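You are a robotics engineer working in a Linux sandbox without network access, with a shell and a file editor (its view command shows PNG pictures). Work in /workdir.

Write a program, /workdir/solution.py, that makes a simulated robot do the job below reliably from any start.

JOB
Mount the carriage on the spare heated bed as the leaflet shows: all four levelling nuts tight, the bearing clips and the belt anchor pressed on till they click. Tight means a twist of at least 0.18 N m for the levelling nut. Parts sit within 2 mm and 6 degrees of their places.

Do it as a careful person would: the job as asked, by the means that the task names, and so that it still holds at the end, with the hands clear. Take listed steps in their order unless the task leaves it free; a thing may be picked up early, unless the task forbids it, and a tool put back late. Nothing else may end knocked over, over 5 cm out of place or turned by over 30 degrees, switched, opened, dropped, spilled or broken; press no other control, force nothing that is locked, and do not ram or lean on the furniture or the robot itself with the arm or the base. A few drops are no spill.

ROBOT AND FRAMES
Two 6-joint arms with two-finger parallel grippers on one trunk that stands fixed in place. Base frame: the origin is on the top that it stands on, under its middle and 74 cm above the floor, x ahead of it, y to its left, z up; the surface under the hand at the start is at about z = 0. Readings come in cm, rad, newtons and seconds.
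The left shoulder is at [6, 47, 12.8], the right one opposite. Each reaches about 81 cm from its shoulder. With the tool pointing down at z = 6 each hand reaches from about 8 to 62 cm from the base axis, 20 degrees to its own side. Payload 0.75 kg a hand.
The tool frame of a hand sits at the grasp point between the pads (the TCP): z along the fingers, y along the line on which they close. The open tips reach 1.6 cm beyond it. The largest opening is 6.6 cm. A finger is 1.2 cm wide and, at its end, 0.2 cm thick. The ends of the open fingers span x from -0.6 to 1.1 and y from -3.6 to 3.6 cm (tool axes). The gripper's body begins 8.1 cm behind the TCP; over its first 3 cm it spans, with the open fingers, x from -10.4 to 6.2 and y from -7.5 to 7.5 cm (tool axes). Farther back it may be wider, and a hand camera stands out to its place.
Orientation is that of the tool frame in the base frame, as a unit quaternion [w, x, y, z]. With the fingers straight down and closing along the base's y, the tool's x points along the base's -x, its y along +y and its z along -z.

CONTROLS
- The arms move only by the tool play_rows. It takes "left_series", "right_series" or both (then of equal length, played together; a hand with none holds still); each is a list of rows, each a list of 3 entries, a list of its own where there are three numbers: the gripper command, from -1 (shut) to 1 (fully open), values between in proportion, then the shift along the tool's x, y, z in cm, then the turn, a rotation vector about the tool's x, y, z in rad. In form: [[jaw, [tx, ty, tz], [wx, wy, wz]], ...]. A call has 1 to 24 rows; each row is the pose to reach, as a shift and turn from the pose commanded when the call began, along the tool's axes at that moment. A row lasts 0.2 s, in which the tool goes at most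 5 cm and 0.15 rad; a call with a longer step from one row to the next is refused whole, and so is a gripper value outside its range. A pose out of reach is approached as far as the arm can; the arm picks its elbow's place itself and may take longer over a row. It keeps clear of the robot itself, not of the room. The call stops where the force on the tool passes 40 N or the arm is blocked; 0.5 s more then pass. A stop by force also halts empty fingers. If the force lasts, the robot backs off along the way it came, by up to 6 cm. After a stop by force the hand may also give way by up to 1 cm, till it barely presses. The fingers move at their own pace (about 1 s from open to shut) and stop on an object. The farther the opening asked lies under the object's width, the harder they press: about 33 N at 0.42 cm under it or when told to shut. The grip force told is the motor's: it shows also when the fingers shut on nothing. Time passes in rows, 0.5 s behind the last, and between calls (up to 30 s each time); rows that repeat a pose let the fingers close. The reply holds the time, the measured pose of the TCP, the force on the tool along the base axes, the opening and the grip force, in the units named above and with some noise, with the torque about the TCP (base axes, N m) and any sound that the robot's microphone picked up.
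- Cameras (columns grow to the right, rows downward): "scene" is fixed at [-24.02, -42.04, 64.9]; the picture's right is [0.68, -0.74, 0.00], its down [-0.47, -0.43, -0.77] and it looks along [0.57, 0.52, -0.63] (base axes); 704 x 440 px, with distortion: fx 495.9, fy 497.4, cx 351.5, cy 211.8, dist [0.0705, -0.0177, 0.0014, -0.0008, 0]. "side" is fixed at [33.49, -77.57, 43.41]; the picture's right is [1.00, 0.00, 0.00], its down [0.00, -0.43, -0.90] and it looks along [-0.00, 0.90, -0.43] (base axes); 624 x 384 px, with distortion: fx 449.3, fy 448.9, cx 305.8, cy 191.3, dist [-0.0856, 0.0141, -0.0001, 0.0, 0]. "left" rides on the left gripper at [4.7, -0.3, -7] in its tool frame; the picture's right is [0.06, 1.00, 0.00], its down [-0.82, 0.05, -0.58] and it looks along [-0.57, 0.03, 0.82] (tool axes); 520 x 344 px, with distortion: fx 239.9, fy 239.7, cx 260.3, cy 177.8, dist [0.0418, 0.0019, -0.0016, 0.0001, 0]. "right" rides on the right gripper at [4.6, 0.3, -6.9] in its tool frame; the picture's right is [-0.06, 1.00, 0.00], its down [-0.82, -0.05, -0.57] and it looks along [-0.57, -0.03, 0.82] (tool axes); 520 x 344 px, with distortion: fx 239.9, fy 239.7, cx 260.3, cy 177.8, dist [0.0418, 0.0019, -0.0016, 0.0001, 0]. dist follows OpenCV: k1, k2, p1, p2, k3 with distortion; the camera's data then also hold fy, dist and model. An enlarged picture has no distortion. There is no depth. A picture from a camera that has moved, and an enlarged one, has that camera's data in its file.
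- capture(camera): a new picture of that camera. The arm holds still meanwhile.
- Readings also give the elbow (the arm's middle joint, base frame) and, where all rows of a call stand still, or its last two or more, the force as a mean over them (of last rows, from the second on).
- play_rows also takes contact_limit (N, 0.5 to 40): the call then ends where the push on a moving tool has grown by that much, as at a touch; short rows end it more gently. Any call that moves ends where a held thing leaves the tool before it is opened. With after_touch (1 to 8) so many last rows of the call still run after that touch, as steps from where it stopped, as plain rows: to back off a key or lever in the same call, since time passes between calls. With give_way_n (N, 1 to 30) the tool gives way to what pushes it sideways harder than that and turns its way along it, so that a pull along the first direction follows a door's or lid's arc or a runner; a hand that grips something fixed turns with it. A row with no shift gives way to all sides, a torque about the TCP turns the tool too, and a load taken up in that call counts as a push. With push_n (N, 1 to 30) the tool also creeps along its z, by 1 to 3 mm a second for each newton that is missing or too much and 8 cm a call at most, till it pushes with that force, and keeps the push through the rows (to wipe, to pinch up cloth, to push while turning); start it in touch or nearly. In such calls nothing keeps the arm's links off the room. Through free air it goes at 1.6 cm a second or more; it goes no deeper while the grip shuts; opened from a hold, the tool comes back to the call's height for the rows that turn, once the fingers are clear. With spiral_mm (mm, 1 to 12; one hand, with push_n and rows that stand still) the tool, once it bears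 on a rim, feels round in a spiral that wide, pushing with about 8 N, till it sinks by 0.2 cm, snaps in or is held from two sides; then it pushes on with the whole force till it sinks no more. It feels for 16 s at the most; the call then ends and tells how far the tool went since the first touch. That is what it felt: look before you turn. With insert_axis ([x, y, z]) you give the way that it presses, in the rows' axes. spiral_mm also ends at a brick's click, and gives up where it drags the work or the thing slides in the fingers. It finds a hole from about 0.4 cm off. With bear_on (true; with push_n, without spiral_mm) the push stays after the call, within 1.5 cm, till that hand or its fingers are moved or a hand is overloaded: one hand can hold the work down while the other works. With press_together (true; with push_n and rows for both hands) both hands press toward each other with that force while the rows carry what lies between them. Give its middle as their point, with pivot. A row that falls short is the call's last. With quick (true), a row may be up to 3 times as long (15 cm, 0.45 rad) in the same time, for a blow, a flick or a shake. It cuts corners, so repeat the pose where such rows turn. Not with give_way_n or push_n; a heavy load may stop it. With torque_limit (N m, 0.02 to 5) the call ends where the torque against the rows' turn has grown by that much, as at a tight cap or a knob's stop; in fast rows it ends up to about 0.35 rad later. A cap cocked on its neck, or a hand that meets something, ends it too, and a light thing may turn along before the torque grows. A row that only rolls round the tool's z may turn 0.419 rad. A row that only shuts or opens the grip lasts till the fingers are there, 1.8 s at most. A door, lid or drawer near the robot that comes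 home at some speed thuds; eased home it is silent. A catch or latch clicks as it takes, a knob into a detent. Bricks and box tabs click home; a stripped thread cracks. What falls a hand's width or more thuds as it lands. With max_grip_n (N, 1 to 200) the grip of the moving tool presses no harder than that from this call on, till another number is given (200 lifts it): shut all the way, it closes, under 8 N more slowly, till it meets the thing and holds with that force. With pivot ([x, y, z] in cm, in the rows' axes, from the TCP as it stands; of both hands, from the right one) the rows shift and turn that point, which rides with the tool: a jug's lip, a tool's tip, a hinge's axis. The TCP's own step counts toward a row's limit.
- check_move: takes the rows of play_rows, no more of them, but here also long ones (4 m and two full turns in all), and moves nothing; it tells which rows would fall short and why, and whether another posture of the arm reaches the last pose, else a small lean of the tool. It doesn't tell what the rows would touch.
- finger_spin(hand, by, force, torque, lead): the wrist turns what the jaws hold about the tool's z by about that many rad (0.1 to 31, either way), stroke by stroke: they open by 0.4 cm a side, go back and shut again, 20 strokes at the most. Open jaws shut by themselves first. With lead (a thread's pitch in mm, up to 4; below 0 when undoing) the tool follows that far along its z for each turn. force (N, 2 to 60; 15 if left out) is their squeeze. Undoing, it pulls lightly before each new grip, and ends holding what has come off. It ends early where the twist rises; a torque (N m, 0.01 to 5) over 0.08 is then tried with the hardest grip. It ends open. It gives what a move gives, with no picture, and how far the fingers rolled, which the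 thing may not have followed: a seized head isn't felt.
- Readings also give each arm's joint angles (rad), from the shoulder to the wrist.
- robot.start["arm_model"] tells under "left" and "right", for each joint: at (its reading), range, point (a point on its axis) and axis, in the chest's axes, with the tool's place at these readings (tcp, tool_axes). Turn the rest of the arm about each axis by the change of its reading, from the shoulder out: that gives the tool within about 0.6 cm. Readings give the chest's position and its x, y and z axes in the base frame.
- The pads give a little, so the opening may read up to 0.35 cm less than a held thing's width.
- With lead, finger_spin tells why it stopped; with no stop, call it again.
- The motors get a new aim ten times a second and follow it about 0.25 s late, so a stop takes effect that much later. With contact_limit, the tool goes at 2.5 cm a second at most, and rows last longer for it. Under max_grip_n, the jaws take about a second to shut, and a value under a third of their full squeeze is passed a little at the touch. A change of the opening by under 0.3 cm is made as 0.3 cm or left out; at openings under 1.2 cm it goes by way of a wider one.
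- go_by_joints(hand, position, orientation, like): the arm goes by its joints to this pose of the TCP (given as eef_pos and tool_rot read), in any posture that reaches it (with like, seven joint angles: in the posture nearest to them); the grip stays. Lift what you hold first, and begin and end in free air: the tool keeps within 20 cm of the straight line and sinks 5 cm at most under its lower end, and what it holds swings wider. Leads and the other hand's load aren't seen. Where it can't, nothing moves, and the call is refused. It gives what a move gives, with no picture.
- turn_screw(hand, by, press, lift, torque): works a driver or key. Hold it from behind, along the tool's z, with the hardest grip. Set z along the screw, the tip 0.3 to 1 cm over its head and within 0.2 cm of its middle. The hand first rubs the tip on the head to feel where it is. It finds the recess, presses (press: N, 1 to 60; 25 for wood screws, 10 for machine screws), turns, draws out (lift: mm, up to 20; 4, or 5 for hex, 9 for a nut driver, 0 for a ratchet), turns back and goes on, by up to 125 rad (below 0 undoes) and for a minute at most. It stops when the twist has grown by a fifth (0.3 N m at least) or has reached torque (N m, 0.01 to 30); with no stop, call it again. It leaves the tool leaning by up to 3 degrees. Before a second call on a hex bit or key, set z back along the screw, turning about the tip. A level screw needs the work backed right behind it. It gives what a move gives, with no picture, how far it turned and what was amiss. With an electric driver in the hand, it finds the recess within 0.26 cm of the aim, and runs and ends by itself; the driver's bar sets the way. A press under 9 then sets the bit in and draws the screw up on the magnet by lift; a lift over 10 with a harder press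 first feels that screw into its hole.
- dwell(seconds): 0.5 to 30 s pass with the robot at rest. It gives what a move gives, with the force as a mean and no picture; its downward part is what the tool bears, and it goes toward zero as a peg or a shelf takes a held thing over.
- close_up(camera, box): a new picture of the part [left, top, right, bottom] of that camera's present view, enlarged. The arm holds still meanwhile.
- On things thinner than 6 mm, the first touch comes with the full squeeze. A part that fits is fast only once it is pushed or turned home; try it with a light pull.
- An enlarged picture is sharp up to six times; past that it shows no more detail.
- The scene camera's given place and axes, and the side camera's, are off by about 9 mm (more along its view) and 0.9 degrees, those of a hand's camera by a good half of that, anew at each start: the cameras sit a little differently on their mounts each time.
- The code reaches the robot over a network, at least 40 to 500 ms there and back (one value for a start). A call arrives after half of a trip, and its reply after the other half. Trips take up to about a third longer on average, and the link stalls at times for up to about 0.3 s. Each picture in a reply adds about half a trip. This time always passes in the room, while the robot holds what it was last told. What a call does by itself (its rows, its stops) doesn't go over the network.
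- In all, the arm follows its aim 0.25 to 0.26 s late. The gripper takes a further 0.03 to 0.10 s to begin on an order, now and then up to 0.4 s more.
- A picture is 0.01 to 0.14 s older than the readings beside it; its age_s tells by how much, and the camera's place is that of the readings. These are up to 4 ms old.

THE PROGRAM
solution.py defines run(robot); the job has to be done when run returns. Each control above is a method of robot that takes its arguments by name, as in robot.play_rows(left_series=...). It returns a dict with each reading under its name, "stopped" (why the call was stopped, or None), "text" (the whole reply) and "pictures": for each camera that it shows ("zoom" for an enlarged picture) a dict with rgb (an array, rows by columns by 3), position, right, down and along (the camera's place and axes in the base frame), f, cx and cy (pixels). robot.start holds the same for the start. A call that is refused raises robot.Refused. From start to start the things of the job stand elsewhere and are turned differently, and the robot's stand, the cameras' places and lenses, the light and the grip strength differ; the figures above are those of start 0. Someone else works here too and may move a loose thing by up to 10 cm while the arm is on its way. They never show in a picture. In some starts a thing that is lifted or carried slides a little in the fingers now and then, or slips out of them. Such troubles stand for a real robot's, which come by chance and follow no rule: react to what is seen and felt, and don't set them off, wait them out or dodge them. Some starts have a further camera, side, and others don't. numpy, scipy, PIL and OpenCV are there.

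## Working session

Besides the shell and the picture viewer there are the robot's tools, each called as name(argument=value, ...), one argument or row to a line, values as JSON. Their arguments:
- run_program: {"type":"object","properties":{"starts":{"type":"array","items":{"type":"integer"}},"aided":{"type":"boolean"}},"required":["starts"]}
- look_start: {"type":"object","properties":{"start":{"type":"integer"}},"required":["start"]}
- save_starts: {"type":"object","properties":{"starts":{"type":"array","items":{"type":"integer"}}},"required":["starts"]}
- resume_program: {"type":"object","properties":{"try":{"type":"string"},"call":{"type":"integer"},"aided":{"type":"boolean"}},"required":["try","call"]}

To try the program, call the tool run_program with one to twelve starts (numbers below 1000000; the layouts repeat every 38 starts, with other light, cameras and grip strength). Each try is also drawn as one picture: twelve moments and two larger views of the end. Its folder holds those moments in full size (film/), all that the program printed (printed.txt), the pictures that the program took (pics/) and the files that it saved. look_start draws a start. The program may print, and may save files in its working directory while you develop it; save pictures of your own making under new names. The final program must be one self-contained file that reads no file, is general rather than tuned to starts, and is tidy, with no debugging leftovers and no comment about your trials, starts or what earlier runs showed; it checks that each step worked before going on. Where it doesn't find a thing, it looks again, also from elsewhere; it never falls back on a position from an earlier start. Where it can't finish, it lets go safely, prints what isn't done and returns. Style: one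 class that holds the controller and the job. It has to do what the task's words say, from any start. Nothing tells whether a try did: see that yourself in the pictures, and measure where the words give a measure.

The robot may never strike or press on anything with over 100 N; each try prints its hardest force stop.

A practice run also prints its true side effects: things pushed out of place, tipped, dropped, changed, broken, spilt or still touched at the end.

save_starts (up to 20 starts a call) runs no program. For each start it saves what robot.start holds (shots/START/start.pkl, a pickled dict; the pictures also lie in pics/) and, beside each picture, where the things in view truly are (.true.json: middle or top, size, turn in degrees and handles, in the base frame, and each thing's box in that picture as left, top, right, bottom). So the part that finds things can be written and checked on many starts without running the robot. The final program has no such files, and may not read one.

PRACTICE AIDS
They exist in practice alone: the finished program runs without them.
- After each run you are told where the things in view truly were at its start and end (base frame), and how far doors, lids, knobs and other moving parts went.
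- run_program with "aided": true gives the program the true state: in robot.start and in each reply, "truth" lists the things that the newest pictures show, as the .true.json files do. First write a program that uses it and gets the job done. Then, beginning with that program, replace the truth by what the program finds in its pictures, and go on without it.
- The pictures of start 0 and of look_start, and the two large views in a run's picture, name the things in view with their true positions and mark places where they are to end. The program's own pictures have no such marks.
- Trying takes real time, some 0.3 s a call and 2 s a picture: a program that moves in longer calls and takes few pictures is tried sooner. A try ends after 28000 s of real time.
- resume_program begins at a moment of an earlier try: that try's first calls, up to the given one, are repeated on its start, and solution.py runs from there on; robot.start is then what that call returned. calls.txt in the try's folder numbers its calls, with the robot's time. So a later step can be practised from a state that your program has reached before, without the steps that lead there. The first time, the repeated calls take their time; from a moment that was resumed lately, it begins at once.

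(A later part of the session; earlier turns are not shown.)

```bash
cd /workdir; cat src/c_vision.py
```

```text
# --------------------------------------------------------------------------------- vision

FINGER_EDGE = np.array([(1.8, 2.08, -3), (0.85, 0.12, 1.6), (0.85, 0, 1.6), (-0.16, 0, 1.6), (-1.8, 0.45, -3)])
FINGER_HULLS = [np.r_[FINGER_EDGE, [(-3, 0.8, -6.5), (2.4, 3.3, -6), (-2, 4, -6)]],
                np.array(list(product((-2, 2.3), (0.7, 5), (-3.3, -6))))]
GRID = np.arange(-90.0, 91)
OVEREXPOSED = 248


def level_grid(axis):
    """Points on the table whose x and y both run through some values."""
    return np.stack(np.broadcast_arrays(axis[:, None], axis, 0), -1)


def make_view(picture, wood=WOOD):
    axes = np.array([picture["right"], picture["down"], picture["along"]], float).T
    image = picture["rgb"].astype(np.float32)
    lens = picture.get("dist")
    return Record(image=image, wood=wood, free=np.ones(image.shape[:2], np.uint8),
                  focal=np.array([picture["f"], picture.get("fy", picture["f"])]),
                  centre=np.array([picture["cx"], picture["cy"]]),
                  lens=np.zeros(5) if lens is None else np.array(lens, float),
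                  pose=pose(Rotation.from_matrix(axes).as_matrix(), picture["position"]))


def project(view, frame, points):
    """Pixels of points that are given in a frame."""
    seen = apply(inv(view.pose) @ frame, points)
    x, y = np.moveaxis(np.clip(seen[..., :2] / np.maximum(seen[..., 2:], 1e-3), -4, 4), -1, 0)
    k1, k2, p1, p2, k3 = view.lens
    r = np.minimum(x * x + y * y, 2)
    gain = 1 + r * (k1 + r * (k2 + r * k3))
    bent = [x * gain + 2 * p1 * x * y + p2 * (r + 2 * x * x), y * gain + p1 * (r + 2 * y * y) + 2 * p2 * x * y]
    return np.stack(bent, -1) * view.focal + view.centre


def to_level(view, pixels, height):
    """Where the rays through some pixels come down to a height; far away if they never do."""
    flat = (np.array(pixels, float) - view.centre) / view.focal
    flat = cv2.undistortPoints(flat.reshape(-1, 1, 2), np.eye(3), view.lens)[:, 0]
    rays, eye = np.c_[flat, np.ones(len(flat))] @ view.pose[:3, :3].T, view.pose[:3, 3]
    return eye + rays * ((height - eye[2]) / np.minimum(rays[:, 2:], -1e-3))


def shows(view, pixels):
    """Which pixels lie inside the picture and are not behind the hand."""
    rows, columns = view.free.shape
    u, v = np.moveaxis(np.round(pixels).astype(int), -1, 0)
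    inside = (u > 2) & (u < columns - 3) & (v > 2) & (v < rows - 3)
    return inside & (view.free[np.clip(v, 0, rows - 1), np.clip(u, 0, columns - 1)] > 0)


def sample(image, pixels):
    pixels = pixels.astype(np.float32)
    return cv2.remap(image, pixels[..., 0], pixels[..., 1], cv2.INTER_LINEAR, borderMode=cv2.BORDER_REPLICATE)


def silhouette(view, frame, hulls, margin=0):
    mask = np.zeros_like(view.free)
    for points in hulls:
        hull = cv2.convexHull(np.round(project(view, frame, points) * 16).astype(np.int32))
        cv2.fillConvexPoly(mask, hull, 1, shift=4)
    return cv2.dilate(mask, np.ones((2 * margin + 1,) * 2))


def log_chroma(colours):
    logs = np.log(colours + 6)
    return np.stack([logs[..., 0] - logs[..., 1], logs[..., 2] - logs[..., 1]], -1)


def table_chroma(view, bed):
    """Samples of the table's colour from round the bed, where it is neither overexposed nor dark."""
    cells = level_grid(np.arange(-20, 20.1, 0.5))
    pixels = project(view, bed @ shift(z=-BED_HEIGHT), cells)
    colours = sample(view.image, pixels)[shows(view, pixels) & (beside(cells, (12.5, 10)) > 1.5)]
    return log_chroma(colours[(colours[:, 0] > 70) & (colours[:, 0] < OVEREXPOSED)])


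def hue_distances(view, colours):
    """How far colours lie from each material of CHROMA."""
    chroma = (log_chroma(colours) - view.wood).astype(np.float32)[..., None, :]
    start, end = np.array(list(CHROMA.values()), np.float32).transpose(1, 0, 2)
    # A part is pale only where it shines; in the shade such a colour is wood that the part lights up.
    shade = np.clip(np.log(np.percentile(view.image[::4, ::4, 0], 75) / (colours[..., 0] + 6)), 0, 1)[..., None]
    burnt = colours[..., None, :2] > OVEREXPOSED
    along = ((chroma - start) * (end - start)).sum(-1) / length(end - start) ** 2
    along = np.clip(along, 0.7 * shade * np.equal(HUES, "clip"),
                    1 + (shade - 0.4 * burnt[..., 0]) * np.equal(HUES, "wood"))
    miss = chroma - start - along[..., None] * (end - start)
    # An overexposed red or green may truly be brighter than it reads.
    return length(np.where(burnt & (miss * (1, -1) < 0), 0.25 * miss, miss))


def hue_mask(view, name):
    """The pixels that have a material's colour."""
    if not hasattr(view, "hues"):
        distances = hue_distances(view, cv2.GaussianBlur(view.image, (0, 0), 0.8))
        view.hues = np.where(distances.min(2) < 0.3, distances.argmin(2), -1)
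    return (view.hues == HUES.index(name)).astype(np.uint8) & view.free


def paper_mask(view):
    """The pixels of wide white things."""
    wood, green = hue_mask(view, "wood") > 0, view.image[..., 1]
    white = hue_mask(view, "bearing") & (green > (1.25 * np.median(green[wood]) if wood.any() else 150))
    size = 2 * int(0.6 * view.focal[0] / view.pose[2, 3]) + 1
    white = cv2.morphologyEx(white, cv2.MORPH_CLOSE, np.ones((3, 3)))
    return cv2.dilate(cv2.morphologyEx(white, cv2.MORPH_OPEN, np.ones((size, size))), np.ones((5, 5)))


def outline(view, frame, body, spacing=5):
    """Marks, some pixels apart, on those edges of a shape that show as a clean step in colour."""
    eye = apply(inv(frame), view.pose[:3, 3])
    solid, first, second = body.owners.T
    front = body.normals @ eye > body.offsets
    crease = np.abs(body.normals[solid, first, 2] - body.normals[solid, second, 2]) > 0.7
    edges = np.flatnonzero((front[solid, first] != front[solid, second]) | (front[solid, first] & crease))
    starts, ways = body.starts[edges], body.ends[edges] - body.starts[edges]
    counts = np.ceil(length(ways) / length(starts + ways / 2 - eye) * view.focal[0] / spacing).astype(int)
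    shares = np.concatenate([(np.arange(n) + 0.5) / n for n in counts])
    starts, ways, solid = (np.repeat(values, counts, 0) for values in (starts, ways, solid[edges]))
    marks = Record(points=starts + shares[:, None] * ways, along=unit(ways), solid=solid)
    marks = subset(marks, shows(view, project(view, frame, marks.points)))
    if not len(marks.points):
        return marks
    marks.out = unit(np.cross(marks.along, marks.points - eye))
    marks.out *= np.where(((marks.points - body.middles[marks.solid]) * marks.out).sum(1) < 0, -1, 1)[:, None]
    step = 2 / view.focal[0] * length(marks.points - eye)[:, None] * marks.out
    hits, shades = zip(*[cast(body, eye, marks.points + k * step) for k in (-1, -0.1, 0.1, 1)])
    material = body.materials[np.array(hits)]
    colour = np.array(list(COLOURS.values()))[material] * np.array(shades)[..., None]
    marks.inner, marks.outer, marks.contrast = material[1], material[2], unit(colour[1] - colour[2])
    mirror = (marks.inner == MATERIALS.index("bearing")) & (marks.outer != MATERIALS.index("hole"))
    return subset(marks, (hits[1] == marks.solid) & ~mirror & (length(colour[1] - colour[2]) > 45)
                  & (length(colour[0] - colour[1]) < 30) & (length(colour[2] - colour[3]) < 30))


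def find_edges(view, frame, marks, reach):
    """Looks across each mark of an outline, up to reach pixels far, for the step that it predicts."""
    pixels = project(view, frame, marks.points)
    tangent = unit(project(view, frame, marks.points + 0.01 * marks.along) - pixels)
    normal = tangent[:, ::-1] * (1, -1)
    normal *= np.sign(((project(view, frame, marks.points + 0.01 * marks.out) - pixels) * normal).sum(1))[:, None]
    steps = np.arange(-reach - 2.5, reach + 2.51, 0.5)
    grid = pixels[:, None] + steps[:, None] * normal[:, None]
    profile = sum(sample(view.image, grid + k * tangent[:, None]) for k in (-1, 0, 1)) / 3
    change = (profile[:, 2:-6] + profile[:, 3:-5] - profile[:, 5:-3] - profile[:, 6:-2]) / 3
    strength = (change * marks.contrast[:, None]).sum(2)
    weight = np.tile(np.exp(-0.5 * (steps[4:-4] / reach) ** 2), (len(pixels), 1))
    for name in ("spacer", "nut", "clip", "anchor"):
        rim = (marks.inner == MATERIALS.index(name)) & (marks.inner != marks.outer)
        if rim.any():
            distances = hue_distances(view, profile[rim])
            lead = np.delete(distances, HUES.index(name), -1).min(-1) - distances[..., HUES.index(name)]
            member = np.clip(0.5 + lead / 0.3, 0, 1)
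            strength[rim] = length(change[rim])
            weight[rim] *= np.clip(2 * (member[:, :-8] - member[:, 8:]), 0, 1)
    # The black plate ends where red begins, be it in the shade; a step from one red to another is a shadow's edge.
    over_bed = (marks.inner == MATERIALS.index("black")) & (marks.outer == MATERIALS.index("bed"))
    red, green = np.moveaxis(profile[over_bed, :-8, :2], -1, 0)
    strength[over_bed] = np.maximum(change[over_bed, :, 1], 0) - change[over_bed, :, 0]
    weight[over_bed] *= np.clip(1.5 - 5 * (red - green) / (red + green + 20), 0, 1)
    before, peak, after = strength[:, :-2], strength[:, 1:-1], strength[:, 2:]
    merit = np.where((peak >= before) & (peak > after), peak * weight[:, 1:-1], 0)
    best = np.arange(len(pixels)), merit.argmax(1)
    bend = np.minimum(before[best] - 2 * peak[best] + after[best], -1e-6)
    found = pixels + (steps[5:-5][best[1]] + 0.25 * (before[best] - after[best]) / bend)[:, None] * normal
    visible = shows(view, pixels)
    edges = Record(points=marks.points, pixels=found, normal=normal, inner=marks.inner)
    return subset(edges, visible & shows(view, found) & (merit[best] > 3)), visible.sum()


def edge_errors(view, frame, edges):
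    return ((project(view, frame, edges.points) - edges.pixels) * edges.normal).sum(1)


def track(view, marks_from, prior, spread, reaches=(6, 3, 2), start=None):
    """Fits a pose to a picture by its outline. The spread tells how sure the prior is, in its own axes."""
    frame, stiffness = prior if start is None else start, np.diag(1 / np.array(spread, float) ** 2)
    for reach in reaches:
        marks = marks_from(frame)
        edges, visible = find_edges(view, frame, marks, reach) if len(marks.points) else (marks, 0)
        if len(edges.points) < 6:
            return Record(pose=prior, score=0, count=0)
        slopes = jacobian(lambda step: edge_errors(view, frame @ twist(step), edges), np.zeros(6))
        errors, step = edge_errors(view, frame, edges), np.zeros(6)
        for rounds in range(1, 7):
            scale = max(reach / 2 / rounds, 0.6)
            weights = 1 / (1 + ((errors + slopes @ step) / scale) ** 2) ** 2
            information = slopes.T @ (weights[:, None] * slopes)
            pull = slopes.T @ (weights * errors) + stiffness @ untwist(inv(prior) @ frame)
            step = -np.linalg.solve(information + stiffness, pull)
        frame = frame @ twist(step)
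    count = (np.abs(edge_errors(view, frame, edges)) < max(1, view.focal[0] / 500)).sum()
    return Record(pose=frame, score=count / visible, count=count, information=information, edges=edges)


def track_shape(view, body, prior, spread, reaches=(6, 3, 2), start=None):
    return track(view, lambda frame: outline(view, frame, body), prior, spread, reaches, start)


def track_part(view, rest, body, prior, spread, reaches):
    """Fits a part. A nut is fitted as a disc first, and then by its teeth, however they stand."""
    def spun(angle):
        return rest.frame @ turn(Z, angle) @ inv(rest.frame)

    fit = track_shape(view, body, prior, spread, reaches)
    if rest.toothed:
        spread = np.maximum(spread, np.r_[0, 0, 0, 0.2 * np.abs(rest.frame[:3, 2])])
        fits = [track_shape(view, rest.toothed, prior @ spin, spread, (5, 3, 2), fit.pose @ spin)
                for spin in spun(np.arange(4) * TOOTH_ANGLE / 4)]
        fit = max(fits, key=lambda fit: fit.count)
        fit.pose = fit.pose @ spun(-heading(inv(prior @ rest.frame) @ fit.pose @ rest.frame))
    return fit


def find_bearing(view, frame, standing):
    """Searches round a pose for the two dark rings of a lying bearing, or for the dark end of a standing one.

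    Gives the pose at which they show best, or None.
    """
    pixel = length(frame[:3, 3] - view.pose[:3, 3]) / view.focal[0]
    grey = np.log(cv2.GaussianBlur(view.image.mean(2), (0, 0), 0.035 / pixel) + 10)
    steps, top = np.arange(-1.2, 1.2, 0.06), np.array([0, 0, 2.4 if standing else 1.3])
    offsets = np.array(list(product(steps, steps, [0])))
    middles = project(view, frame, offsets + top) - project(view, frame, top)
    best = None, 0.15
    for angle in [0] if standing else np.arange(-90, 90, 5) * DEG:
        if standing:
            lines = [top + radius * turn(Z, np.arange(12) * 30 * DEG)[:, :3, 0] for radius in (0.5, 0.69, 0.69)]
        else:
            eye = apply(inv(frame @ turn(Z, angle)), view.pose[:3, 3])
            arc = np.arctan2(eye[0], eye[2] - 0.75) + np.linspace(-1, 1, 6)
            lines = [[(0.75 * np.sin(a), y + aside, 0.75 + 0.75 * np.cos(a)) for a in arc for y in (-RING, RING)]
                     for aside in (0, -0.15, 0.15)]
        lines = project(view, frame @ turn(Z, angle), lines)
        dark, left, right = (sample(grey, middles[:, None] + line) for line in lines)
        darker = np.clip(np.minimum(left, right) - dark, -0.1, 0.7).reshape(len(offsets), -1, 2).mean(1).min(1)
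        if darker.max() > best[1]:
            best = frame @ shift(*offsets[darker.argmax()]) @ turn(Z, angle), darker.max()
    return best[0]


def finger_marks(opening, eye):
    """The outline of the dark fingertips, as the hand's camera sees it."""
    points, along, away = [], [], []
    for side, (first, last, count, out) in product((-1, 1), ((0, 1, 14, 1), (2, 3, 6, -1), (4, 3, 14, -1))):
        start, end = (FINGER_EDGE[[first, last]] + (0, opening / 2, 0)) * (1, side, 1)
        points += list(np.linspace(start, end, count + 2)[1:-1])
        along += [unit(end - start)] * count
        away += [(max(out, 0), side * out, max(out, 0))] * count
    points, along = np.array(points), np.array(along)
    out = unit(np.cross(along, points - eye))
    black = np.full(len(points), MATERIALS.index("black"))
    return Record(points=points, along=along, out=out * np.sign((out * away).sum(1))[:, None], inner=black,
                  outer=0 * black, contrast=np.tile(-unit(np.array([1, 0.6, 0.4])), (len(points), 1)))


def bed_rim(view):
    """Pixels on the border of the biggest red patch, save where the picture or a finger cuts it off."""
    mask = cv2.morphologyEx(hue_mask(view, "bed"), cv2.MORPH_OPEN, np.ones((3, 3)))
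    count, labels, stats, _ = cv2.connectedComponentsWithStats(mask)
    if count < 2 or stats[1:, cv2.CC_STAT_AREA].max() < 500:
        return None
    patch = (labels == 1 + stats[1:, cv2.CC_STAT_AREA].argmax()).astype(np.uint8)
    cv2.fillConvexPoly(patch, cv2.convexHull(cv2.findNonZero(patch)), 1)
    rim = cv2.findContours(patch, cv2.RETR_EXTERNAL, cv2.CHAIN_APPROX_NONE)[0][0][::2, 0]
    true = cv2.erode(view.free, np.ones((9, 9)), borderValue=0) & cv2.dilate(mask, np.ones((5, 5)))
    rim = rim[true[rim[:, 1], rim[:, 0]] > 0]
    return rim if len(rim) > 40 else None


def red_places(view):
    """The two poses that the bed may have if it is the biggest red patch of a picture; none without such a patch."""
    rim = bed_rim(view)
    if rim is None:
        return []
    middle, _, angle = cv2.minAreaRect(to_level(view, rim, BED_HEIGHT)[:, :2].astype(np.float32))
    return [shift(*middle, BED_HEIGHT) @ turn(Z, (angle + more) * DEG) for more in (0, 90)]


def fit_bed(view, guess):
    """Fits the bed, first to the border of its red face and then by all its edges. Gives None if it doesn't fit."""
    rim = bed_rim(view)
    if rim is None:
        return None
    points = np.r_[[view.pose[:3, 3]], to_level(view, rim, BED_HEIGHT)]

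    def placed(error):
        return view.pose @ twist(error) @ inv(view.pose) @ guess

    def misses(error):
        ends = apply(inv(placed(error)), points)
        hits = ends[0] + (ends[1:] - ends[0]) * ends[0, 2] / (ends[0, 2] - ends[1:, 2:])
        return np.r_[(np.abs(hits[:, :2]) - (11, 8.5)).max(1), error[:3] * 0.3, error[3:] * 3]

    error = np.zeros(6)
    for loss, scale in (("soft_l1", 0.5), ("cauchy", 0.2)):
        error = least_squares(misses, error, loss=loss, f_scale=scale).x
    if np.mean(np.abs(misses(error)[:-6]) < 0.5) < 0.6:
        return None
    fit = track_shape(view, shape(SOLIDS["bed"] + SOLIDS["nest"]), placed(error), [1] * 3 + [0.1] * 3, (5, 3, 2, 2))
    return fit if fit.score > 0.7 and fit.count > 120 else None


def patches(view, kind):
    """The borders of the whole patches of a part's colour."""
    mask = hue_mask(view, kind) & ~paper_mask(view) if kind == "bearing" else hue_mask(view, kind)
    mask = cv2.morphologyEx(mask, cv2.MORPH_OPEN, np.ones((3, 3)))
    if kind == "bearing":
        mask = cv2.morphologyEx(mask, cv2.MORPH_CLOSE, np.ones((5, 5)))
    clear = cv2.erode(view.free, np.ones((3, 3)), borderValue=0)
    for border in cv2.findContours(mask, cv2.RETR_LIST, cv2.CHAIN_APPROX_NONE)[0]:
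        if cv2.contourArea(border, True) < -20 and clear[border[:, 0, 1], border[:, 0, 0]].mean() > 0.93:
            yield border[:, 0]


def overlap(view, border, rest, frame):
    """Slides a part over its floor to cover a patch. Gives the pose and the share that they have in common."""
    scale, middle = 48 / np.ptp(border, axis=0).max(), border.mean(0)

    def paint(polygons):
        canvas = np.zeros((96, 96), np.uint8)
        for polygon in polygons:
            cv2.fillPoly(canvas, [np.round(((polygon - middle) * scale + 48) * 16).astype(np.int32)], 1, shift=4)
        return canvas

    def centre(canvas):
        moments = cv2.moments(canvas, True)
        return (np.array([moments["m10"], moments["m01"]]) / max(moments["m00"], 1) - 48) / scale + middle

    patch = cv2.dilate(paint([border]), np.ones((int(scale / 2) * 2 + 1,) * 2))
    for _ in range(2):
        covered = paint([cv2.convexHull(project(view, frame, hull).astype(np.float32))[:, 0] for hull in rest.hulls])
        ends = to_level(view, [centre(patch), centre(covered)], frame[2, 3] + rest.size[2] / 2)
        frame = shift(*ends[0] - ends[1]) @ frame
    return frame, (patch & covered).sum() / (patch | covered).sum()


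def guesses(view, border, kind, floor):
    """The ways in which a part could lie so as to make a patch, the likeliest first."""
    middle = to_level(view, [border.mean(0)], floor + 0.8)[0]
    depth = apply(inv(view.pose), middle)[2]
    pixel_area = depth ** 3 / view.focal[0] ** 2 / length(middle - view.pose[:3, 3])
    area = (cv2.contourArea(border) + len(border) / 2) * pixel_area
    if not (3 < area < 14 if kind == "nut" else 1.3 < area < 9):
        return []
    found = []
    for rest in RESTS[kind]:
        lopsided = kind in ("clip", "anchor") and rest.righted is RESTS[kind][0]
        for first in (0, 180)[:1 + lopsided]:
            angles = [0] if rest.round else np.arange(first, first + 180, 12) * DEG
            fits = [overlap(view, border, rest, shift(*middle[:2], floor) @ turn(Z, angle)) for angle in angles]
            frame, share = max(fits, key=lambda fit: fit[1])
            found.append(Record(kind=kind, rest=rest, pose=frame, share=share))
    return sorted(found, key=lambda guess: -guess.share)


def stands_alone(view, border):
    """Whether a patch is surrounded by bare table or paper."""
    ring = (border - border.mean(0)) * 1.3 + 4 * unit(border - border.mean(0)) + border.mean(0)
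    u, v = np.round(ring[shows(view, ring)]).astype(int).T
    return (hue_mask(view, "wood") | paper_mask(view))[v, u].sum() > 0.55 * len(u)


def far_edge(views, nearest):
    """For each y of GRID, the x at which a leaflet stands on the table, at nearest or beyond."""
    cells = level_grid(GRID)
    votes = np.zeros(cells.shape[:2])
    for view in views:
        pixels, green = project(view, np.eye(4), cells), view.image[..., 1]
        pale = hue_mask(view, "bearing") & (green > 0.7 * np.median(green[view.free > 0]))
        pale = cv2.morphologyEx(pale & view.unknown, cv2.MORPH_OPEN, np.ones((3, 3)))
        votes += shows(view, pixels) * sample(pale - 2.0 * hue_mask(view, "wood"), pixels)
    blocked = cv2.morphologyEx((votes > 0).astype(np.uint8), cv2.MORPH_CLOSE, np.ones((3, 5)))
    blocked = cv2.morphologyEx(blocked & (votes > -3), cv2.MORPH_OPEN, np.ones((1, 9)))
    blocked[GRID < nearest], blocked[-1] = 0, 1
    return cv2.erode(GRID[blocked.argmax(0)][None] - 0.5, np.ones((1, 5)))[0]


def rough_carriage(view, height):
    """The level pose at a height in which the carriage's plate best covers the dark and grey pixels of a picture."""
    axis, near = np.arange(-20, 80, 0.5), level_grid(np.arange(-15, 15.1, 0.5))
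    pixels = project(view, shift(z=height), level_grid(axis))
    red = cv2.GaussianBlur(view.image[..., 0], (0, 0), 1)
    dark = red < (0.4 + 0.35 * hue_mask(view, "bearing")) * np.percentile(red[view.free > 0], 75)
    votes = (shows(view, pixels) * sample(2 * dark.astype(np.float32) - 1, pixels)).astype(np.float32)
    best = -np.inf, None
    for angle in np.arange(0, 180, 3) * DEG:
        x, y, _ = np.abs(apply(turn(Z, -angle), near)).transpose(2, 0, 1)
        plate = (x < 11.1) & (y < 8.6) & ((y > 6.4) | (x < 6.9) & ((x > 3.5) | (y < 1.4)))
        around = (x < 12.6) & (y < 10.1) & ~plate
        scores = cv2.filter2D(votes, -1, plate / plate.sum() - around / around.sum(), borderType=cv2.BORDER_CONSTANT)
        if scores.max() > best[0]:
            i, j = np.unravel_index(scores.argmax(), scores.shape)
            best = scores.max(), shift(axis[i], axis[j], height) @ turn(Z, angle)
    return best[1]


def bare_table(views):
    """The cells of GRID that the pictures show to be bare wood."""
    cells = level_grid(GRID)
    votes = np.zeros(cells.shape[:2])
    for view in views:
        pixels = project(view, np.eye(4), cells)
        votes += shows(view, pixels) * sample(hue_mask(view, "wood") - np.float32(0.4), pixels)
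    return votes > 0
```

```bash
cd /workdir; cp -r src src_050; ls runs | tail -20; grep -n "stroke\|grip \|tighten\|STOP\|force" runs/050_start232/dev.txt | sed -n 1,60p | cut -c1-200
```

```text
049_start228
049_start229
049_start230
049_start231
050_start232
050_start233
050_start234
050_start235
050_start236
050_start237
050_start238
050_start239
050_start240
050_start241
050_start242
050_start243
051_start11
051_start12
051_start5
051_start6
157:[337 537s]   grip [ 0.29 -0.02  1.95] 3.25
158:[339 543s] stroke False [ 0.23 -0.    1.91] 2.69 3.21 [0.0, 0.08, 0.03]
164:[347 556s]   grip [0.29 0.01 2.06] 3.29
165:[349 561s] stroke False [ 0.23 -0.03  1.95] 2.69 3.27 [-0.02, -0.02, 0.05]
170:[358 575s]   grip [0.15 0.02 1.91] 3.29
171:[360 580s] stroke False [ 0.06 -0.07  1.79] 2.7 3.29 [-0.12, 0.0, 0.02]
176:[373 599s]   grip [0.21 0.01 2.22] 3.19
177:[375 604s] stroke False [0.12 0.02 2.01] 2.69 3.19 [0.13, 0.06, 0.06]
181:[381 614s]   grip [0.21 0.   2.17] 3.27
182:[383 619s] stroke False [ 0.18 -0.    1.93] 2.69 3.23 [-0.16, 0.2, 0.04]
187:[396 638s]   grip [0.2  0.03 1.97] 3.29
188:[398 644s] stroke False [0.25 0.05 1.55] 2.69 3.23 [-0.23, 0.07, 0.12]
195:[421 676s]   grip [0.11 0.02 1.78] 3.29
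201:[437 697s]   grip [ 0.13 -0.02  2.28] 3.25
202:[439 704s] stroke False [-0.15  0.07  1.81] 2.69 3.21 [0.08, -0.22, 0.05]
203:[442 709s] NOTE play_rows {'stopped': 'stopped in row 9 (right hand): the force on the tool passed its limit at 56 N (the readings are from after the stop); the commanded pose is now the measured 
```

```bash
cd /workdir; cat dev/trailer.py dev/exp/common.py dev/exp/full.py dev/exp/e9.py; cat dev/off.py dev/sum.sh dev/g.py
```

```text
import sys; sys.path.insert(0,'/workdir/dev')
import harness, copy, traceback
np.set_printoptions(precision=2,suppress=True,linewidth=200)
RESUME=None
class Dev(Assembler):
    def say(self,*a):
        with open('dev.txt','a') as f: print('[%d %.0fs]'%(self.robot.n,self.state['clock']),*a,file=f)
    def look(self,hand,*a,**k):
        v=super().look(hand,*a,**k);v.n=self.robot.n
        self.robot.note('look',hand=hand,pose=v.pose,tool=v.tool,joints=v.joints,width=self.width(hand),wood=v.wood,bed=self.bed);return v
    def follow(self,hand,path,**k):
        q0=self.joints(hand);c0=self.arms[hand].command.copy();r=super().follow(hand,path,**k);h=self.arms[hand].held
        self.robot.note('follow',hand=hand,q0=q0,c0=c0,path=np.array(path),q=self.joints(hand),c=self.arms[hand].command.copy(),held=h and h.kind)
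        return r
    def call(self,control,**k):
        r=super().call(control,**k)
        x={k:v for k,v in r.items() if v and not k.startswith(('left_','right_','chest','pictures','truth','text','clock','stopped in','stops so','hardest')) and 'joints allow' not in k}
        if x and 'torque grew' not in str(x): self.say('NOTE',control,str(x)[:250])
        return r
    def snapshot(self,name):
        pickle_state={k:v for k,v in vars(self).items() if k not in('robot','state')}
        harness.pickle.dump((self.robot.n,pickle_state),open('snap_%s.pkl'%name,'wb'))
    def restore(self,path):
        n,st=harness.pickle.load(open(path,'rb'));vars(self).update(st)
        for p in self.parts+self.mounted+[a.held for a in self.arms.values()]:
            if p is not None and p.kind=='carriage': p.rest=CARRIAGE
            if p is not None and p.kind in RESTS: p.rest=min(RESTS[p.kind],key=lambda r:np.abs(r.frame[:3,:3]-p.rest.frame[:3,:3]).sum())
        self.robot.n=n
_ts=track_shape
def track_shape(view,body,*a,**k):
    f=_ts(view,body,*a,**k)
    JOB.robot.note('fit',view=getattr(view,'n',None),pose=f.pose,score=f.score,count=f.count,edges=getattr(f,'edges',None));return f
def run(robot):
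    global JOB
    robot=harness.Logged(robot)
    if RESUME: JOB=job=Dev.__new__(Dev);job.robot=robot;job.state=robot.start;job.restore(RESUME)
    else: JOB=job=Dev(robot)
    try: experiment(job)
    except Exception: traceback.print_exc(file=sys.stdout)
    finally:
        robot.save();print('press',job.state.get('hardest press of base, trunk or arm so far'),'stops',job.state.get('stops so far'))
def setup(j):
    for h in SIDE: j.resync(h)
    for h in SIDE: j.park(h)
    j.find_bed();V=[]
    for h in SIDE:
        j.calibrate(h);j.adjust();V+=j.survey(h)
        if h=='left': c=j.find_carriage()
    j.take_stock(V)
    j.say(j.bed[:3,3],j.far_edge[20:160:5]);j.say([(p.kind,*p.pose[:2,3].round(1).tolist()) for p in j.parts])
    j.snapshot('cal')
def experiment(j):
    j.work()
def experiment(j):
    j.prepare()
    for kind in ('spacer','carriage'):
        for seat in STEPS[kind]: j.mount_part(kind,seat)
    j.snapshot('car')
    rng=np.random.default_rng(int(1000*j.bed[0,3]))
    for kind in ['nut','bearing','clip','anchor','clip','bearing','nut','bearing','clip','nut']:
        try:
            seat=STEPS[kind][rng.integers(len(STEPS[kind]))]
            hand=j.fetch(kind,seat);held=j.arms[hand].held
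            place=j.best_turn(hand,kind,held.offset,j.bed@seat)
            t=place@inv(held.offset);t[2,3]=10
            goal=j.tool(hand,j.raised(hand,t,0))
            back=unit((j.tool(hand)[:3,3]-goal[:3,3])*(1,1,0))*rng.uniform(0,7)
            j.travel(hand,shift(*back)@goal)
            j.arms[hand].held=None;j.set_jaws(hand,j.width(hand)+1.2);p=j.tool(hand)[:3,3]
            j.say('DROP',kind,apply(inv(j.bed),p))
            for spin in heading(j.tool(hand)@DOWN)+np.array([0,1.6,-1.6]):
                j.look_at(hand,p[:2],17,spin,4)
        except Exception as e: j.say('EXC',traceback.format_exc())
    j.clear_hands()
import sys,os,glob,pickle,json; os.chdir('/workdir'); sys.path.insert(0,'/workdir/dev')
from job import *
from sheet import sheet
np.set_printoptions(precision=2,suppress=True,linewidth=200)
def rundir(n,s=None): return glob.glob('/workdir/runs/%03d_start%s*'%(n,'' if s is None else s))[0] if s is None else '/workdir/runs/%03d_start%d'%(n,s)
def loadlog(n,s=None):
    d=rundir(n,s);L=pickle.load(open(d+'/log.pkl','rb'));F=sorted([f for f in glob.glob(d+'/pics/*.png') if not os.path.basename(f).startswith('000')],key=lambda f:int(os.path.basename(f).split('_')[0]))
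    E=[e for e in L if e.get('r',{}).get('pictures')]
    for e,f in zip(E[::-1],F[::-1]): e['file']=f
    return L
def picture(d,e):
    (c,p),=e['r']['pictures'].items();p=dict(p);p['rgb']=cv2.imread(e['file'])[...,::-1];return p
def views(n,s=None,only=None):
    d=rundir(n,s);L=loadlog(n,s);out=[]
    for a,b in zip(L,L[1:]):
        if b.get('tag')=='look' and (only is None or b['n'] in only):
            v=make_view(picture(d,a),b['wood']);v.pose,v.tool,v.joints,v.n,v.hand,v.bed,v.width=b['pose'],b['tool'],b['joints'],b['n'],b['hand'],b['bed'],b['width']
            hulls=[(hull+(0,b['width']/2,0))*(1,side,1) for hull in FINGER_HULLS for side in(-1,1)]
            v.free=1-silhouette(v,v.tool,hulls,3);out.append(v)
    return out
def show(v,k=1,mask=True):
    im=cv2.resize(v.image[...,::-1],None,fx=k,fy=k,interpolation=cv2.INTER_CUBIC).clip(0,255);im=(255*(im/255.)**.8).astype(np.uint8)
    if mask: cv2.drawContours(im,cv2.findContours(cv2.resize(v.free,None,fx=k,fy=k,interpolation=0),1,1)[0],-1,(255,255,0),1)
    return im
def dots(im,v,fit,k):
    if fit.count:
        r=edge_errors(v,fit.pose,fit.edges)
        for p,e in zip(project(v,fit.pose,fit.edges.points),r): cv2.circle(im,tuple(np.round(((p+.5)*k-.5)*16).astype(int)),16,(0,255,0) if abs(e)<max(1,v.focal[0]/500) else (255,0,255),-1,cv2.LINE_AA,4)
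def hueim(v):
    hue_mask(v,'wood');c=np.array([(90,130,170),(120,0,255),(0,0,130),(0,255,255),(0,130,255),(255,0,0),(230,230,230),(0,0,0)],np.uint8)
    return c[v.hues]*v.free[...,None]
def truth(s):
    d={}
    for c in('scene','side','left','right'):
        for t in json.load(open(f'/workdir/shots/{s%38}/pics/000_{c}.true.json'))['things']: d[t['name'],tuple(t['centre'])]=t
    return list(d.values())
def fitsheet(n,s,calls,cols=2,k=1.5,out='/workdir/v/a.png',draw=True):
    L=loadlog(n,s);ims=[]
    for v in views(n,s,calls):
        im=show(v,k,False)
        for e in L:
            if draw and e.get('tag')=='fit' and e['view']==v.n: dots(im,v,Record(**e),k)
        cv2.putText(im,'%d '%v.n+' '.join('%.2f/%d'%(e['score'],e['count']) for e in L if e.get('tag')=='fit' and e['view']==v.n)[:70],(5,20),0,.6,(255,255,255),2)
        ims.append(im)
    sheet(ims,out,cols)
def wire(im,v,frame,solids,k,col=(0,255,0)):
    for base,way,m in solids:
        for ring in (base,base+way):
            P=np.concatenate([np.linspace(a,b,6) for a,b in zip(ring,np.roll(ring,-1,0))])
            cv2.polylines(im,[np.round(((project(v,frame,P)+.5)*k-.5)*16).astype(np.int32)],True,col,1,cv2.LINE_AA,4)
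def mock(bed,V=None):
    j=Assembler.__new__(Assembler);j.say=print;j.bed=bed;j.parts=[];j.mounted=[];j.failures=[];j.surveys=0;j.far_edge=np.full(len(GRID),bed[0,3]+18)
    j.arms={h:Record(errors=np.zeros(len(ARM_SPREAD)),command=None,opening=6.6,held=None,fingers=None,sightings=[]) for h in SIDE}
    if V: j.take_stock(V)
    return j
#!/bin/bash
for d in /workdir/runs/$(printf %03d $1)_start*; do
 echo "## ${d##*/} fitted $(grep -c '== fitted' $d/dev.txt) snaps $(grep -c "heard.: .snap" $d/dev.txt) $(grep -v '^press' $d/printed.txt | head -3)"
 grep 'missed\|ASTRAY\|AMISS\|SET ASIDE\|SLIP\|SEARCH\|NO ROOM\|RIDING\|NOTE\|found \|Error' $d/dev.txt | grep -v "heard.: .snap'}" | cut -c1-${2:-150}
done
from off import *
n,s,a,b=map(int,sys.argv[1:5]);L=loadlog(n,s)
for e in L:
    if 'r' in e and a<=e['n']<=b:
        r=e['r'];k=e.get('k',e.get('args',{}))
        hand=sys.argv[5]
        print(e['n'],e.get('c',e.get('name')),r.get('clock'),r.get(hand+'_eef_pos'),r.get(hand+'_wrist_force'),r.get(hand+'_gripper_width'),r.get(hand+'_gripper_force'),np.array(r.get(hand+'_joint angles',[0])),r.get('stopped'),r.get('heard'))
```

```bash
cd /workdir; sed -n 140,215p runs/050_start232/dev.txt | cut -c1-190; cd dev; python g.py 50 232 425 445 right | cut -c1-220
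```

```text
[308 498s]   trim [ 0.   -0.05  0.15]
[310 500s]   feel 0.34 0.00 [42.35 -1.8 ] [-1.3, -1.5, 0.9]
[311 501s]   feel 0.10 0.01 [42.36 -1.83] [-1.8, -3.9, 0.7]
[312 502s]   feel -0.10 0.00 [42.32 -1.83] [-3.7, -4.1, 0.0]
[312 502s] stop 0.85 [0. 0.] [-0.09 -0.02 -0.84]
[314 505s]   feel 0.86 0.25 [42.36 -1.86] [-7.2, -10.6, 4.9]
[315 506s]   feel 0.85 0.49 [42.36 -1.86] [0.0, -1.5, 14.4]
[316 507s]   feel 0.85 0.74 [42.36 -1.85] [-7.9, -9.5, 8.9]
[317 508s]   feel 0.85 0.99 [42.36 -1.84] [-0.7, -1.5, 15.2]
[327 524s] sight nut 0.22/69 [ 0.    0.03  0.44  0.15  1.27 -0.  ]
[329 527s] sight nut 0.83/250 [ -0.12   0.12   0.47   0.42   0.37 -89.71]
[329 527s]   trim [-0.05 -0.27 -0.  ]
[330 529s]   trim [ 0.01 -0.03  0.03]
[332 532s]   feel 0.42 0.14 [42.42 -1.89] [-3.3, -4.7, 1.1]
[333 533s]   feel 0.06 0.00 [42.4  -1.95] [-8.6, -11.2, -1.4]
[334 534s]   feel 0.07 0.12 [42.4  -1.94] [-6.7, -9.0, -1.7]
[335 535s]   feel -0.02 0.14 [42.43 -1.93] [0.3, 1.2, 2.3]
[337 537s]   grip [ 0.29 -0.02  1.95] 3.25
[339 543s] stroke False [ 0.23 -0.    1.91] 2.69 3.21 [0.0, 0.08, 0.03]
[343 550s] sight nut 0.83/250 [ -0.07   0.09   0.42   0.27   0.4  -89.71]
[343 550s]   trim [-0.17  0.11 -0.  ]
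[344 552s]   trim [-0.08  0.14 -0.06]
[345 553s]   trim [ 0.06 -0.11 -0.08]
[346 555s]   trim [ 0.09 -0.06 -0.08]
[347 556s]   grip [0.29 0.01 2.06] 3.29
[349 561s] stroke False [ 0.23 -0.03  1.95] 2.69 3.27 [-0.02, -0.02, 0.05]
[353 567s] sight nut 0.86/256 [ -0.04   0.07   0.37   0.3    0.38 -89.71]
[353 567s]   trim [-0.28  0.05  0.  ]
[354 570s]   trim [ 0.04  0.11 -0.  ]
[355 571s]   trim [-0.03 -0.02 -0.  ]
[358 575s]   grip [0.15 0.02 1.91] 3.29
[360 580s] stroke False [ 0.06 -0.07  1.79] 2.7 3.29 [-0.12, 0.0, 0.02]
[366 589s] sight nut 0.85/246 [  0.03  -0.04   0.33   0.12   0.31 -89.71]
[366 589s]   trim [-0.28 -0.12  0.01]
[367 591s]   trim [-0.01  0.15 -0.57]
[368 592s]   trim [-0.05  0.03 -0.31]
[373 599s]   grip [0.21 0.01 2.22] 3.19
[375 604s] stroke False [0.12 0.02 2.01] 2.69 3.19 [0.13, 0.06, 0.06]
[379 610s] sight nut 0.85/257 [  0.04  -0.02   0.24   0.24   0.45 -89.71]
[379 610s]   trim [-0.21 -0.03  0.01]
[380 612s]   trim [-0.1   0.01 -0.3 ]
[381 614s]   grip [0.21 0.   2.17] 3.27
[383 619s] stroke False [ 0.18 -0.    1.93] 2.69 3.23 [-0.16, 0.2, 0.04]
[389 628s] sight nut 0.88/256 [  0.01  -0.06   0.21   0.17   0.18 -89.71]
[389 628s]   trim [-0.33 -0.03  0.02]
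[390 630s]   trim [ 0.01  0.   -0.08]
[392 633s]   feel -0.27 0.00 [42.52 -1.76] [-8.3, -9.0, -1.5]
[396 638s]   grip [0.2  0.03 1.97] 3.29
[398 644s] stroke False [0.25 0.05 1.55] 2.69 3.23 [-0.23, 0.07, 0.12]
[404 654s] sight nut 0.79/240 [  0.03  -0.03   0.13   0.66   0.39 -89.71]
[404 654s]   trim [-0.21  0.1  -0.01]
[405 656s]   trim [-0.07 -0.01 -0.19]
[411 663s]   feel 0.41 0.19 [42.65 -1.67] [-4.0, -4.2, 1.1]
[412 665s]   feel 0.20 0.13 [42.63 -1.68] [-3.1, -3.8, 0.0]
[413 666s]   feel -0.52 0.00 [42.55 -1.76] [3.2, 3.7, 4.2]
[421 676s]   grip [0.11 0.02 1.78] 3.29
[425 680s] sight nut 0.84/240 [  0.    -0.01   0.13   0.41   0.38 -89.71]
[425 680s]   trim [-0.27 -0.13  0.09]
[426 683s]   trim [-0.06  0.11 -0.  ]
[427 684s]   trim [ 0.07 -0.08 -0.  ]
[429 686s]   feel -0.22 0.00 [42.47 -1.68] [3.0, 2.7, 2.2]
[437 697s]   grip [ 0.13 -0.02  2.28] 3.25
[439 704s] stroke False [-0.15  0.07  1.81] 2.69 3.21 [0.08, -0.22, 0.05]
[442 709s] NOTE play_rows {'stopped': 'stopped in row 9 (right hand): the force on the tool passed its limit at 56 N (the readings are from after the stop); the commanded pose is now the mea
[444 710s] sight nut 0.09/28 [  0.01   0.07   0.09   0.41   0.32 -89.71]
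[447 715s] sight nut 0.06/14 [  0.02   0.04   0.14  -0.2   -0.06 -89.71]
[449 717s] sight nut 0.08/20 [  0.12   0.03   0.14  -0.14   0.02 -89.71]
[451 719s] sight nut 0.07/16 [  0.03   0.07   0.09  -0.68  -0.57 -89.71]
[453 721s] sight nut 0.06/15 [  0.07   0.04   0.12  -0.44  -0.24 -89.71]
[455 723s] sight nut 0.08/18 [  0.07   0.09   0.09  -0.22  -0.07 -89.71]
[457 726s] sight nut 0.05/10 [-0.05 -0.02  0.01  0.16  0.02  0.  ]
[458 726s] sight nut 0.08/24 [-0.03  0.15  0.   -0.44  0.04  0.  ]
[459 726s] sight nut 0.07/9 [ 0.03 -0.13 -0.02  0.1  -0.03  0.  ]
[459 726s] AMISS nut
[471 750s]   trim [0.   0.09 0.03]
[473 752s]   feel 0.18 0.13 [ 52.07 -26.15] [-0.8, -1.0, 1.9]
425 close_up None None None None None [0] None None
426 play_rows 682.6 [42.49, -1.97, 6.89] [-4.9, -6.5, -1.0] 4.98 0.0 [ 0.88  1.07  0.    0.33  0.02  1.78 -2.7 ] None None
427 play_rows 684.1 [42.34, -1.85, 6.36] [-2.6, -3.2, -1.2] 4.98 0.1 [ 0.88  1.07  0.    0.35  0.03  1.76 -2.7 ] None None
428 play_rows 685.5 [42.31, -1.85, 5.79] [-2.1, -2.9, 1.1] 4.98 0.1 [ 0.88  1.1   0.    0.32  0.03  1.78 -2.7 ] None None
429 play_rows 686.5 [42.27, -1.95, 5.24] [3.0, 2.7, 2.2] 4.98 0.0 [ 0.88  1.09  0.    0.35  0.03  1.76 -2.7 ] None None
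430 play_rows 687.7 [42.25, -1.97, 5.16] [4.0, 5.7, 1.6] 4.98 0.0 [ 0.88  1.11  0.    0.32  0.03  1.78 -2.7 ] None None
431 play_rows 689.1 [42.31, -1.97, 5.25] [-2.7, -3.3, -2.0] 4.98 0.1 [ 0.88  1.11  0.    0.32  0.03  1.78 -2.7 ] None None
432 play_rows 690.5 [42.42, -1.86, 5.98] [-4.6, -5.2, -0.8] 4.98 0.0 [ 0.88  1.11  0.    0.29  0.03  1.79 -2.7 ] None None
433 play_rows 692.0 [42.34, -2.0, 4.91] [-3.6, -4.9, 1.0] 4.98 0.1 [ 0.88  1.14  0.    0.26  0.03  1.81 -2.7 ] None None
434 play_rows 693.2 [42.45, -1.86, 5.89] [-1.7, -1.0, 1.9] 4.98 0.0 [ 0.88  1.14  0.    0.23  0.03  1.83 -2.7 ] None None
435 play_rows 694.6 [42.37, -1.95, 4.89] [-1.4, -2.5, 5.0] 5.0 0.4 [ 0.88  1.16  0.    0.24  0.03  1.82 -2.7 ] None None
436 play_rows 695.8 [42.42, -1.88, 5.57] [-1.6, -2.0, 0.6] 4.98 0.0 [ 0.88  1.16  0.    0.21  0.03  1.84 -2.71] None None
437 play_rows 697.2 [42.52, -1.95, 5.67] [-0.1, -1.4, 1.0] 3.25 29.9 [ 0.88  1.16  0.    0.21  0.03  1.84 -2.71] None None
438 play_rows 698.7 [42.52, -1.94, 5.67] [-4.8, -8.1, 6.8] 3.25 30.2 [ 0.88  1.16  0.    0.21  0.03  1.84 -2.71] None None
439 play_rows 703.5 [42.54, -1.72, 5.2] [-2.2, -2.3, 0.4] 3.21 30.0 [0.88 1.14 0.   0.26 0.03 1.8  2.69] None None
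440 play_rows 704.7 [42.5, -1.77, 5.18] [0.0, -0.7, 1.6] 3.21 30.3 [0.88 1.16 0.   0.22 0.03 1.82 2.69] None None
441 play_rows 706.5 [42.56, -1.65, 5.94] [-0.9, -1.0, 0.3] 5.02 0.1 [0.88 1.15 0.   0.22 0.03 1.82 2.69] None None
442 play_rows 708.8 [45.52, -2.17, 6.44] [-0.7, -0.9, -0.3] 5.02 0.0 [0.85 1.12 0.   0.25 0.01 1.73 0.2 ] stopped in row 9 (right hand): the force on the tool passed its limit at 56 N (the readings are from after the sto
443 go_by_joints 709.6 [45.6, -2.16, 6.99] [0.8, 0.9, 0.0] 5.02 0.1 [0.85 1.12 0.   0.24 0.01 1.74 0.2 ] None None
444 close_up None None None None None [0] None None
445 play_rows 712.2 [45.54, -2.21, 6.24] [1.6, 1.9, -0.2] 5.02 0.0 [0.85 1.12 0.   0.26 0.01 1.73 0.2 ] None None
```

```bash
cd /workdir/dev; python g.py 50 232 318 425 right | awk '{print}' | grep -v close_up | sed 's/None None//' | cut -c1-140 | awk 'NR%2==1'
```

```text
318 play_rows 508.8 [42.32, -1.98, 5.77] [-4.5, -4.7, -7.3] 3.25 27.6 [ 0.88  0.8   0.    0.9   0.03  1.32 -0.41] 
320 play_rows 511.9 [42.29, -2.06, 9.55] [-0.7, -1.0, -3.3] 4.26 0.0 [ 0.88  0.79  0.    0.79  0.03  1.45 -0.4 ] 
322 play_rows 519.1 [41.97, -2.41, 9.99] [-7.8, -10.5, -2.4] 5.05 0.0 [ 0.91  0.94  0.    0.49 -0.04  1.72 -2.73] 
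324 play_rows 522.0 [42.19, -1.84, 6.54] [8.7, 12.2, 1.0] 5.05 0.0 [ 0.91  0.94  0.    0.61 -0.04  1.58 -2.72] 
326 play_rows 524.2 [42.17, -1.83, 6.39] [2.8, 2.9, 0.3] 5.05 0.1 [ 0.91  0.94  0.    0.62 -0.04  1.58 -2.72] 
330 play_rows 529.2 [42.11, -2.08, 6.26] [6.3, 8.7, 1.4] 5.05 0.1 [ 0.91  0.93  0.    0.62 -0.04  1.58 -2.72] 
332 play_rows 531.7 [42.11, -2.18, 6.25] [-3.3, -4.7, 1.1] 5.05 0.2 [ 0.91  0.94  0.    0.62 -0.04  1.59 -2.72] 
334 play_rows 533.7 [42.09, -2.21, 5.9] [-6.7, -9.0, -1.7] 5.05 0.1 [ 0.91  0.95  0.    0.61 -0.04  1.6  -2.72] 
336 play_rows 536.0 [42.08, -2.19, 5.93] [3.7, 6.1, 1.0] 5.05 0.0 [ 0.91  0.95  0.    0.6  -0.04  1.6  -2.72] 
338 play_rows 538.9 [42.07, -2.17, 5.73] [2.9, 3.7, 9.3] 3.25 30.0 [ 0.91  0.95  0.    0.61 -0.04  1.6  -2.72] 
340 play_rows 544.5 [42.3, -2.22, 5.68] [6.6, 7.5, 3.5] 3.21 29.8 [ 0.9   0.96  0.    0.59 -0.04  1.6   2.69] 
342 play_rows 549.5 [42.28, -2.21, 5.58] [-1.4, -1.6, -0.8] 5.02 0.1 [ 0.9   0.96  0.    0.6  -0.04  1.6  -2.7 ] 
345 play_rows 553.3 [42.05, -2.02, 5.46] [3.3, 4.9, 0.0] 5.02 0.1 [ 0.91  0.96  0.    0.6  -0.03  1.59 -2.7 ] 
347 play_rows 556.2 [42.13, -2.09, 5.78] [-1.4, -2.8, -0.5] 3.29 29.8 [ 0.9   0.96  0.    0.59 -0.03  1.61 -2.7 ] 
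349 play_rows 561.2 [42.37, -2.19, 5.67] [3.1, 3.0, 10.5] 3.27 30.1 [ 0.9   0.96  0.    0.59 -0.03  1.6   2.69] 
351 play_rows 563.6 [42.34, -2.17, 5.75] [-3.5, -5.1, -2.5] 4.98 0.1 [ 0.9   0.96  0.    0.59 -0.03  1.61  2.69] 
354 play_rows 569.6 [42.13, -2.19, 5.61] [3.4, 3.8, 0.4] 4.98 0.1 [ 0.9   0.96  0.    0.59 -0.02  1.61 -2.7 ] 
356 play_rows 572.4 [42.13, -2.1, 5.18] [3.7, 4.9, 2.7] 4.98 0.0 [ 0.9   0.97  0.    0.59 -0.02  1.6  -2.7 ] 
358 play_rows 574.9 [42.27, -2.0, 5.57] [-3.2, -5.7, -0.4] 3.29 30.2 [ 0.9   0.97  0.    0.58 -0.02  1.61 -2.7 ] 
360 play_rows 580.0 [42.47, -2.02, 5.45] [4.9, 3.5, 9.5] 3.29 29.9 [ 0.9   0.98  0.    0.56 -0.02  1.61  2.7 ] 
362 play_rows 582.4 [42.5, -2.05, 5.3] [5.6, 8.4, 1.8] 4.98 0.1 [ 0.9   0.98  0.    0.57 -0.02  1.61  2.7 ] 
364 play_rows 585.0 [42.47, -1.97, 6.07] [-1.8, -3.7, -2.1] 4.98 0.1 [ 0.9   0.96  0.    0.57 -0.02  1.61  2.7 ] 
367 play_rows 590.9 [42.35, -2.07, 6.43] [-6.2, -8.9, -1.6] 4.98 0.0 [ 0.9   0.96  0.    0.56 -0.02  1.63 -2.7 ] 
369 play_rows 593.7 [42.24, -2.01, 5.04] [-8.0, -10.0, -1.5] 4.98 0.0 [ 0.9   0.99  0.    0.55 -0.01  1.63 -2.69] 
371 play_rows 596.4 [42.34, -1.96, 5.51] [3.1, 4.1, -1.0] 4.98 0.1 [ 0.9   0.99  0.    0.53 -0.01  1.64 -2.69] 
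373 play_rows 599.1 [42.36, -1.96, 5.84] [-6.7, -10.2, -0.1] 3.19 30.2 [ 0.9   0.99  0.    0.52 -0.01  1.65 -2.69] 
375 play_rows 604.1 [42.5, -1.98, 5.63] [-4.1, -5.7, 6.6] 3.19 29.8 [ 0.9   1.    0.    0.51 -0.01  1.65  2.69] 
377 play_rows 606.6 [42.48, -1.93, 5.72] [-2.5, -3.9, -0.9] 5.0 0.0 [ 0.9   1.01  0.    0.49 -0.01  1.67  2.69] 
380 play_rows 612.5 [42.39, -1.98, 5.66] [-5.5, -7.1, -2.8] 5.0 0.0 [ 0.9   1.01  0.    0.49 -0.01  1.67 -2.7 ] 
382 play_rows 615.2 [42.36, -1.95, 5.69] [4.6, 5.9, 14.0] 3.27 30.3 [ 0.9   1.    0.    0.51 -0.01  1.66 -2.7 ] 
384 play_rows 620.1 [42.52, -2.03, 5.46] [-3.9, -4.9, 0.1] 3.23 30.4 [ 0.89  1.02  0.    0.49 -0.01  1.67  2.69] 
386 play_rows 623.2 [42.66, -1.9, 6.42] [-3.5, -3.5, -2.4] 5.04 0.0 [ 0.89  1.02  0.    0.45 -0.01  1.69  2.69] 
388 play_rows 628.0 [42.72, -1.88, 6.55] [-1.0, -1.0, -0.9] 5.04 0.1 [ 0.89  1.02  0.    0.44 -0.01  1.7  -2.7 ] 
391 play_rows 631.7 [42.33, -1.99, 5.64] [-2.4, -2.9, 1.1] 5.04 0.0 [ 0.89  1.04  0.    0.44  0.    1.71 -2.7 ] 
393 play_rows 634.2 [42.33, -1.96, 6.15] [-3.8, -4.7, 0.1] 5.04 0.1 [ 0.89  1.06  0.    0.38  0.    1.75 -2.7 ] 
395 play_rows 636.9 [42.38, -1.87, 5.43] [-1.0, -1.8, 1.6] 5.04 0.0 [ 0.89  1.09  0.    0.35  0.    1.76 -2.7 ] 
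397 play_rows 639.5 [42.42, -1.91, 5.41] [-6.2, -7.4, 14.9] 3.29 30.1 [ 0.89  1.11  0.    0.3   0.    1.79 -2.7 ] 
399 play_rows 645.6 [42.49, -2.09, 5.03] [3.4, 6.6, 3.5] 3.23 29.9 [0.89 1.1  0.   0.34 0.   1.77 2.69] 
401 play_rows 648.3 [42.62, -1.9, 6.92] [-1.0, -1.3, -1.6] 5.04 0.1 [0.89 1.09 0.   0.3  0.   1.79 2.69] 
403 play_rows 653.5 [42.55, -2.02, 5.77] [1.5, 2.3, -2.0] 5.04 0.1 [ 0.89  1.1   0.    0.32  0.    1.78 -2.7 ] 
406 play_rows 657.1 [42.3, -1.97, 4.92] [1.7, 2.4, 12.9] 5.02 0.0 [ 0.89  1.13  0.    0.29  0.02  1.8  -2.7 ] 
408 play_rows 659.7 [42.45, -1.85, 6.43] [-0.7, -0.9, -0.8] 5.04 0.0 [ 0.89  1.11  0.    0.26  0.02  1.81 -2.7 ] 
410 play_rows 662.4 [42.44, -1.91, 5.84] [0.2, 1.1, 0.4] 5.04 0.1 [ 0.89  1.12  0.    0.28  0.01  1.8  -2.7 ] 
412 play_rows 664.6 [42.41, -1.93, 5.67] [-3.1, -3.8, 0.0] 5.04 0.1 [ 0.89  1.12  0.    0.27  0.01  1.81 -2.7 ] 
414 play_rows 666.9 [42.4, -1.96, 5.83] [-2.1, -2.5, 0.6] 5.04 0.1 [ 0.89  1.14  0.    0.24  0.01  1.83 -2.7 ] 
416 play_rows 669.5 [42.36, -1.96, 4.93] [0.8, 0.9, 1.6] 5.02 0.0 [ 0.89  1.1   0.    0.35  0.02  1.76 -2.7 ] 
418 play_rows 672.2 [42.53, -1.78, 5.94] [-3.8, -5.2, -1.7] 5.04 0.1 [ 0.89  1.08  0.    0.35  0.02  1.76 -2.7 ] 
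420 play_rows 674.9 [42.49, -1.81, 5.73] [2.3, 3.3, 1.4] 5.04 0.1 [ 0.89  1.09  0.    0.33  0.02  1.77 -2.7 ] 
422 play_rows 677.5 [42.51, -1.95, 4.9] [8.0, 7.6, 2.0] 4.98 0.0 [ 0.88  1.08  0.    0.38  0.02  1.73 -2.7 ] 
424 play_rows 680.2 [42.67, -1.77, 6.7] [3.1, 3.6, 2.0] 4.98 0.0 [ 0.88  1.07  0.    0.34  0.02  1.76 -2.7 ] 
```

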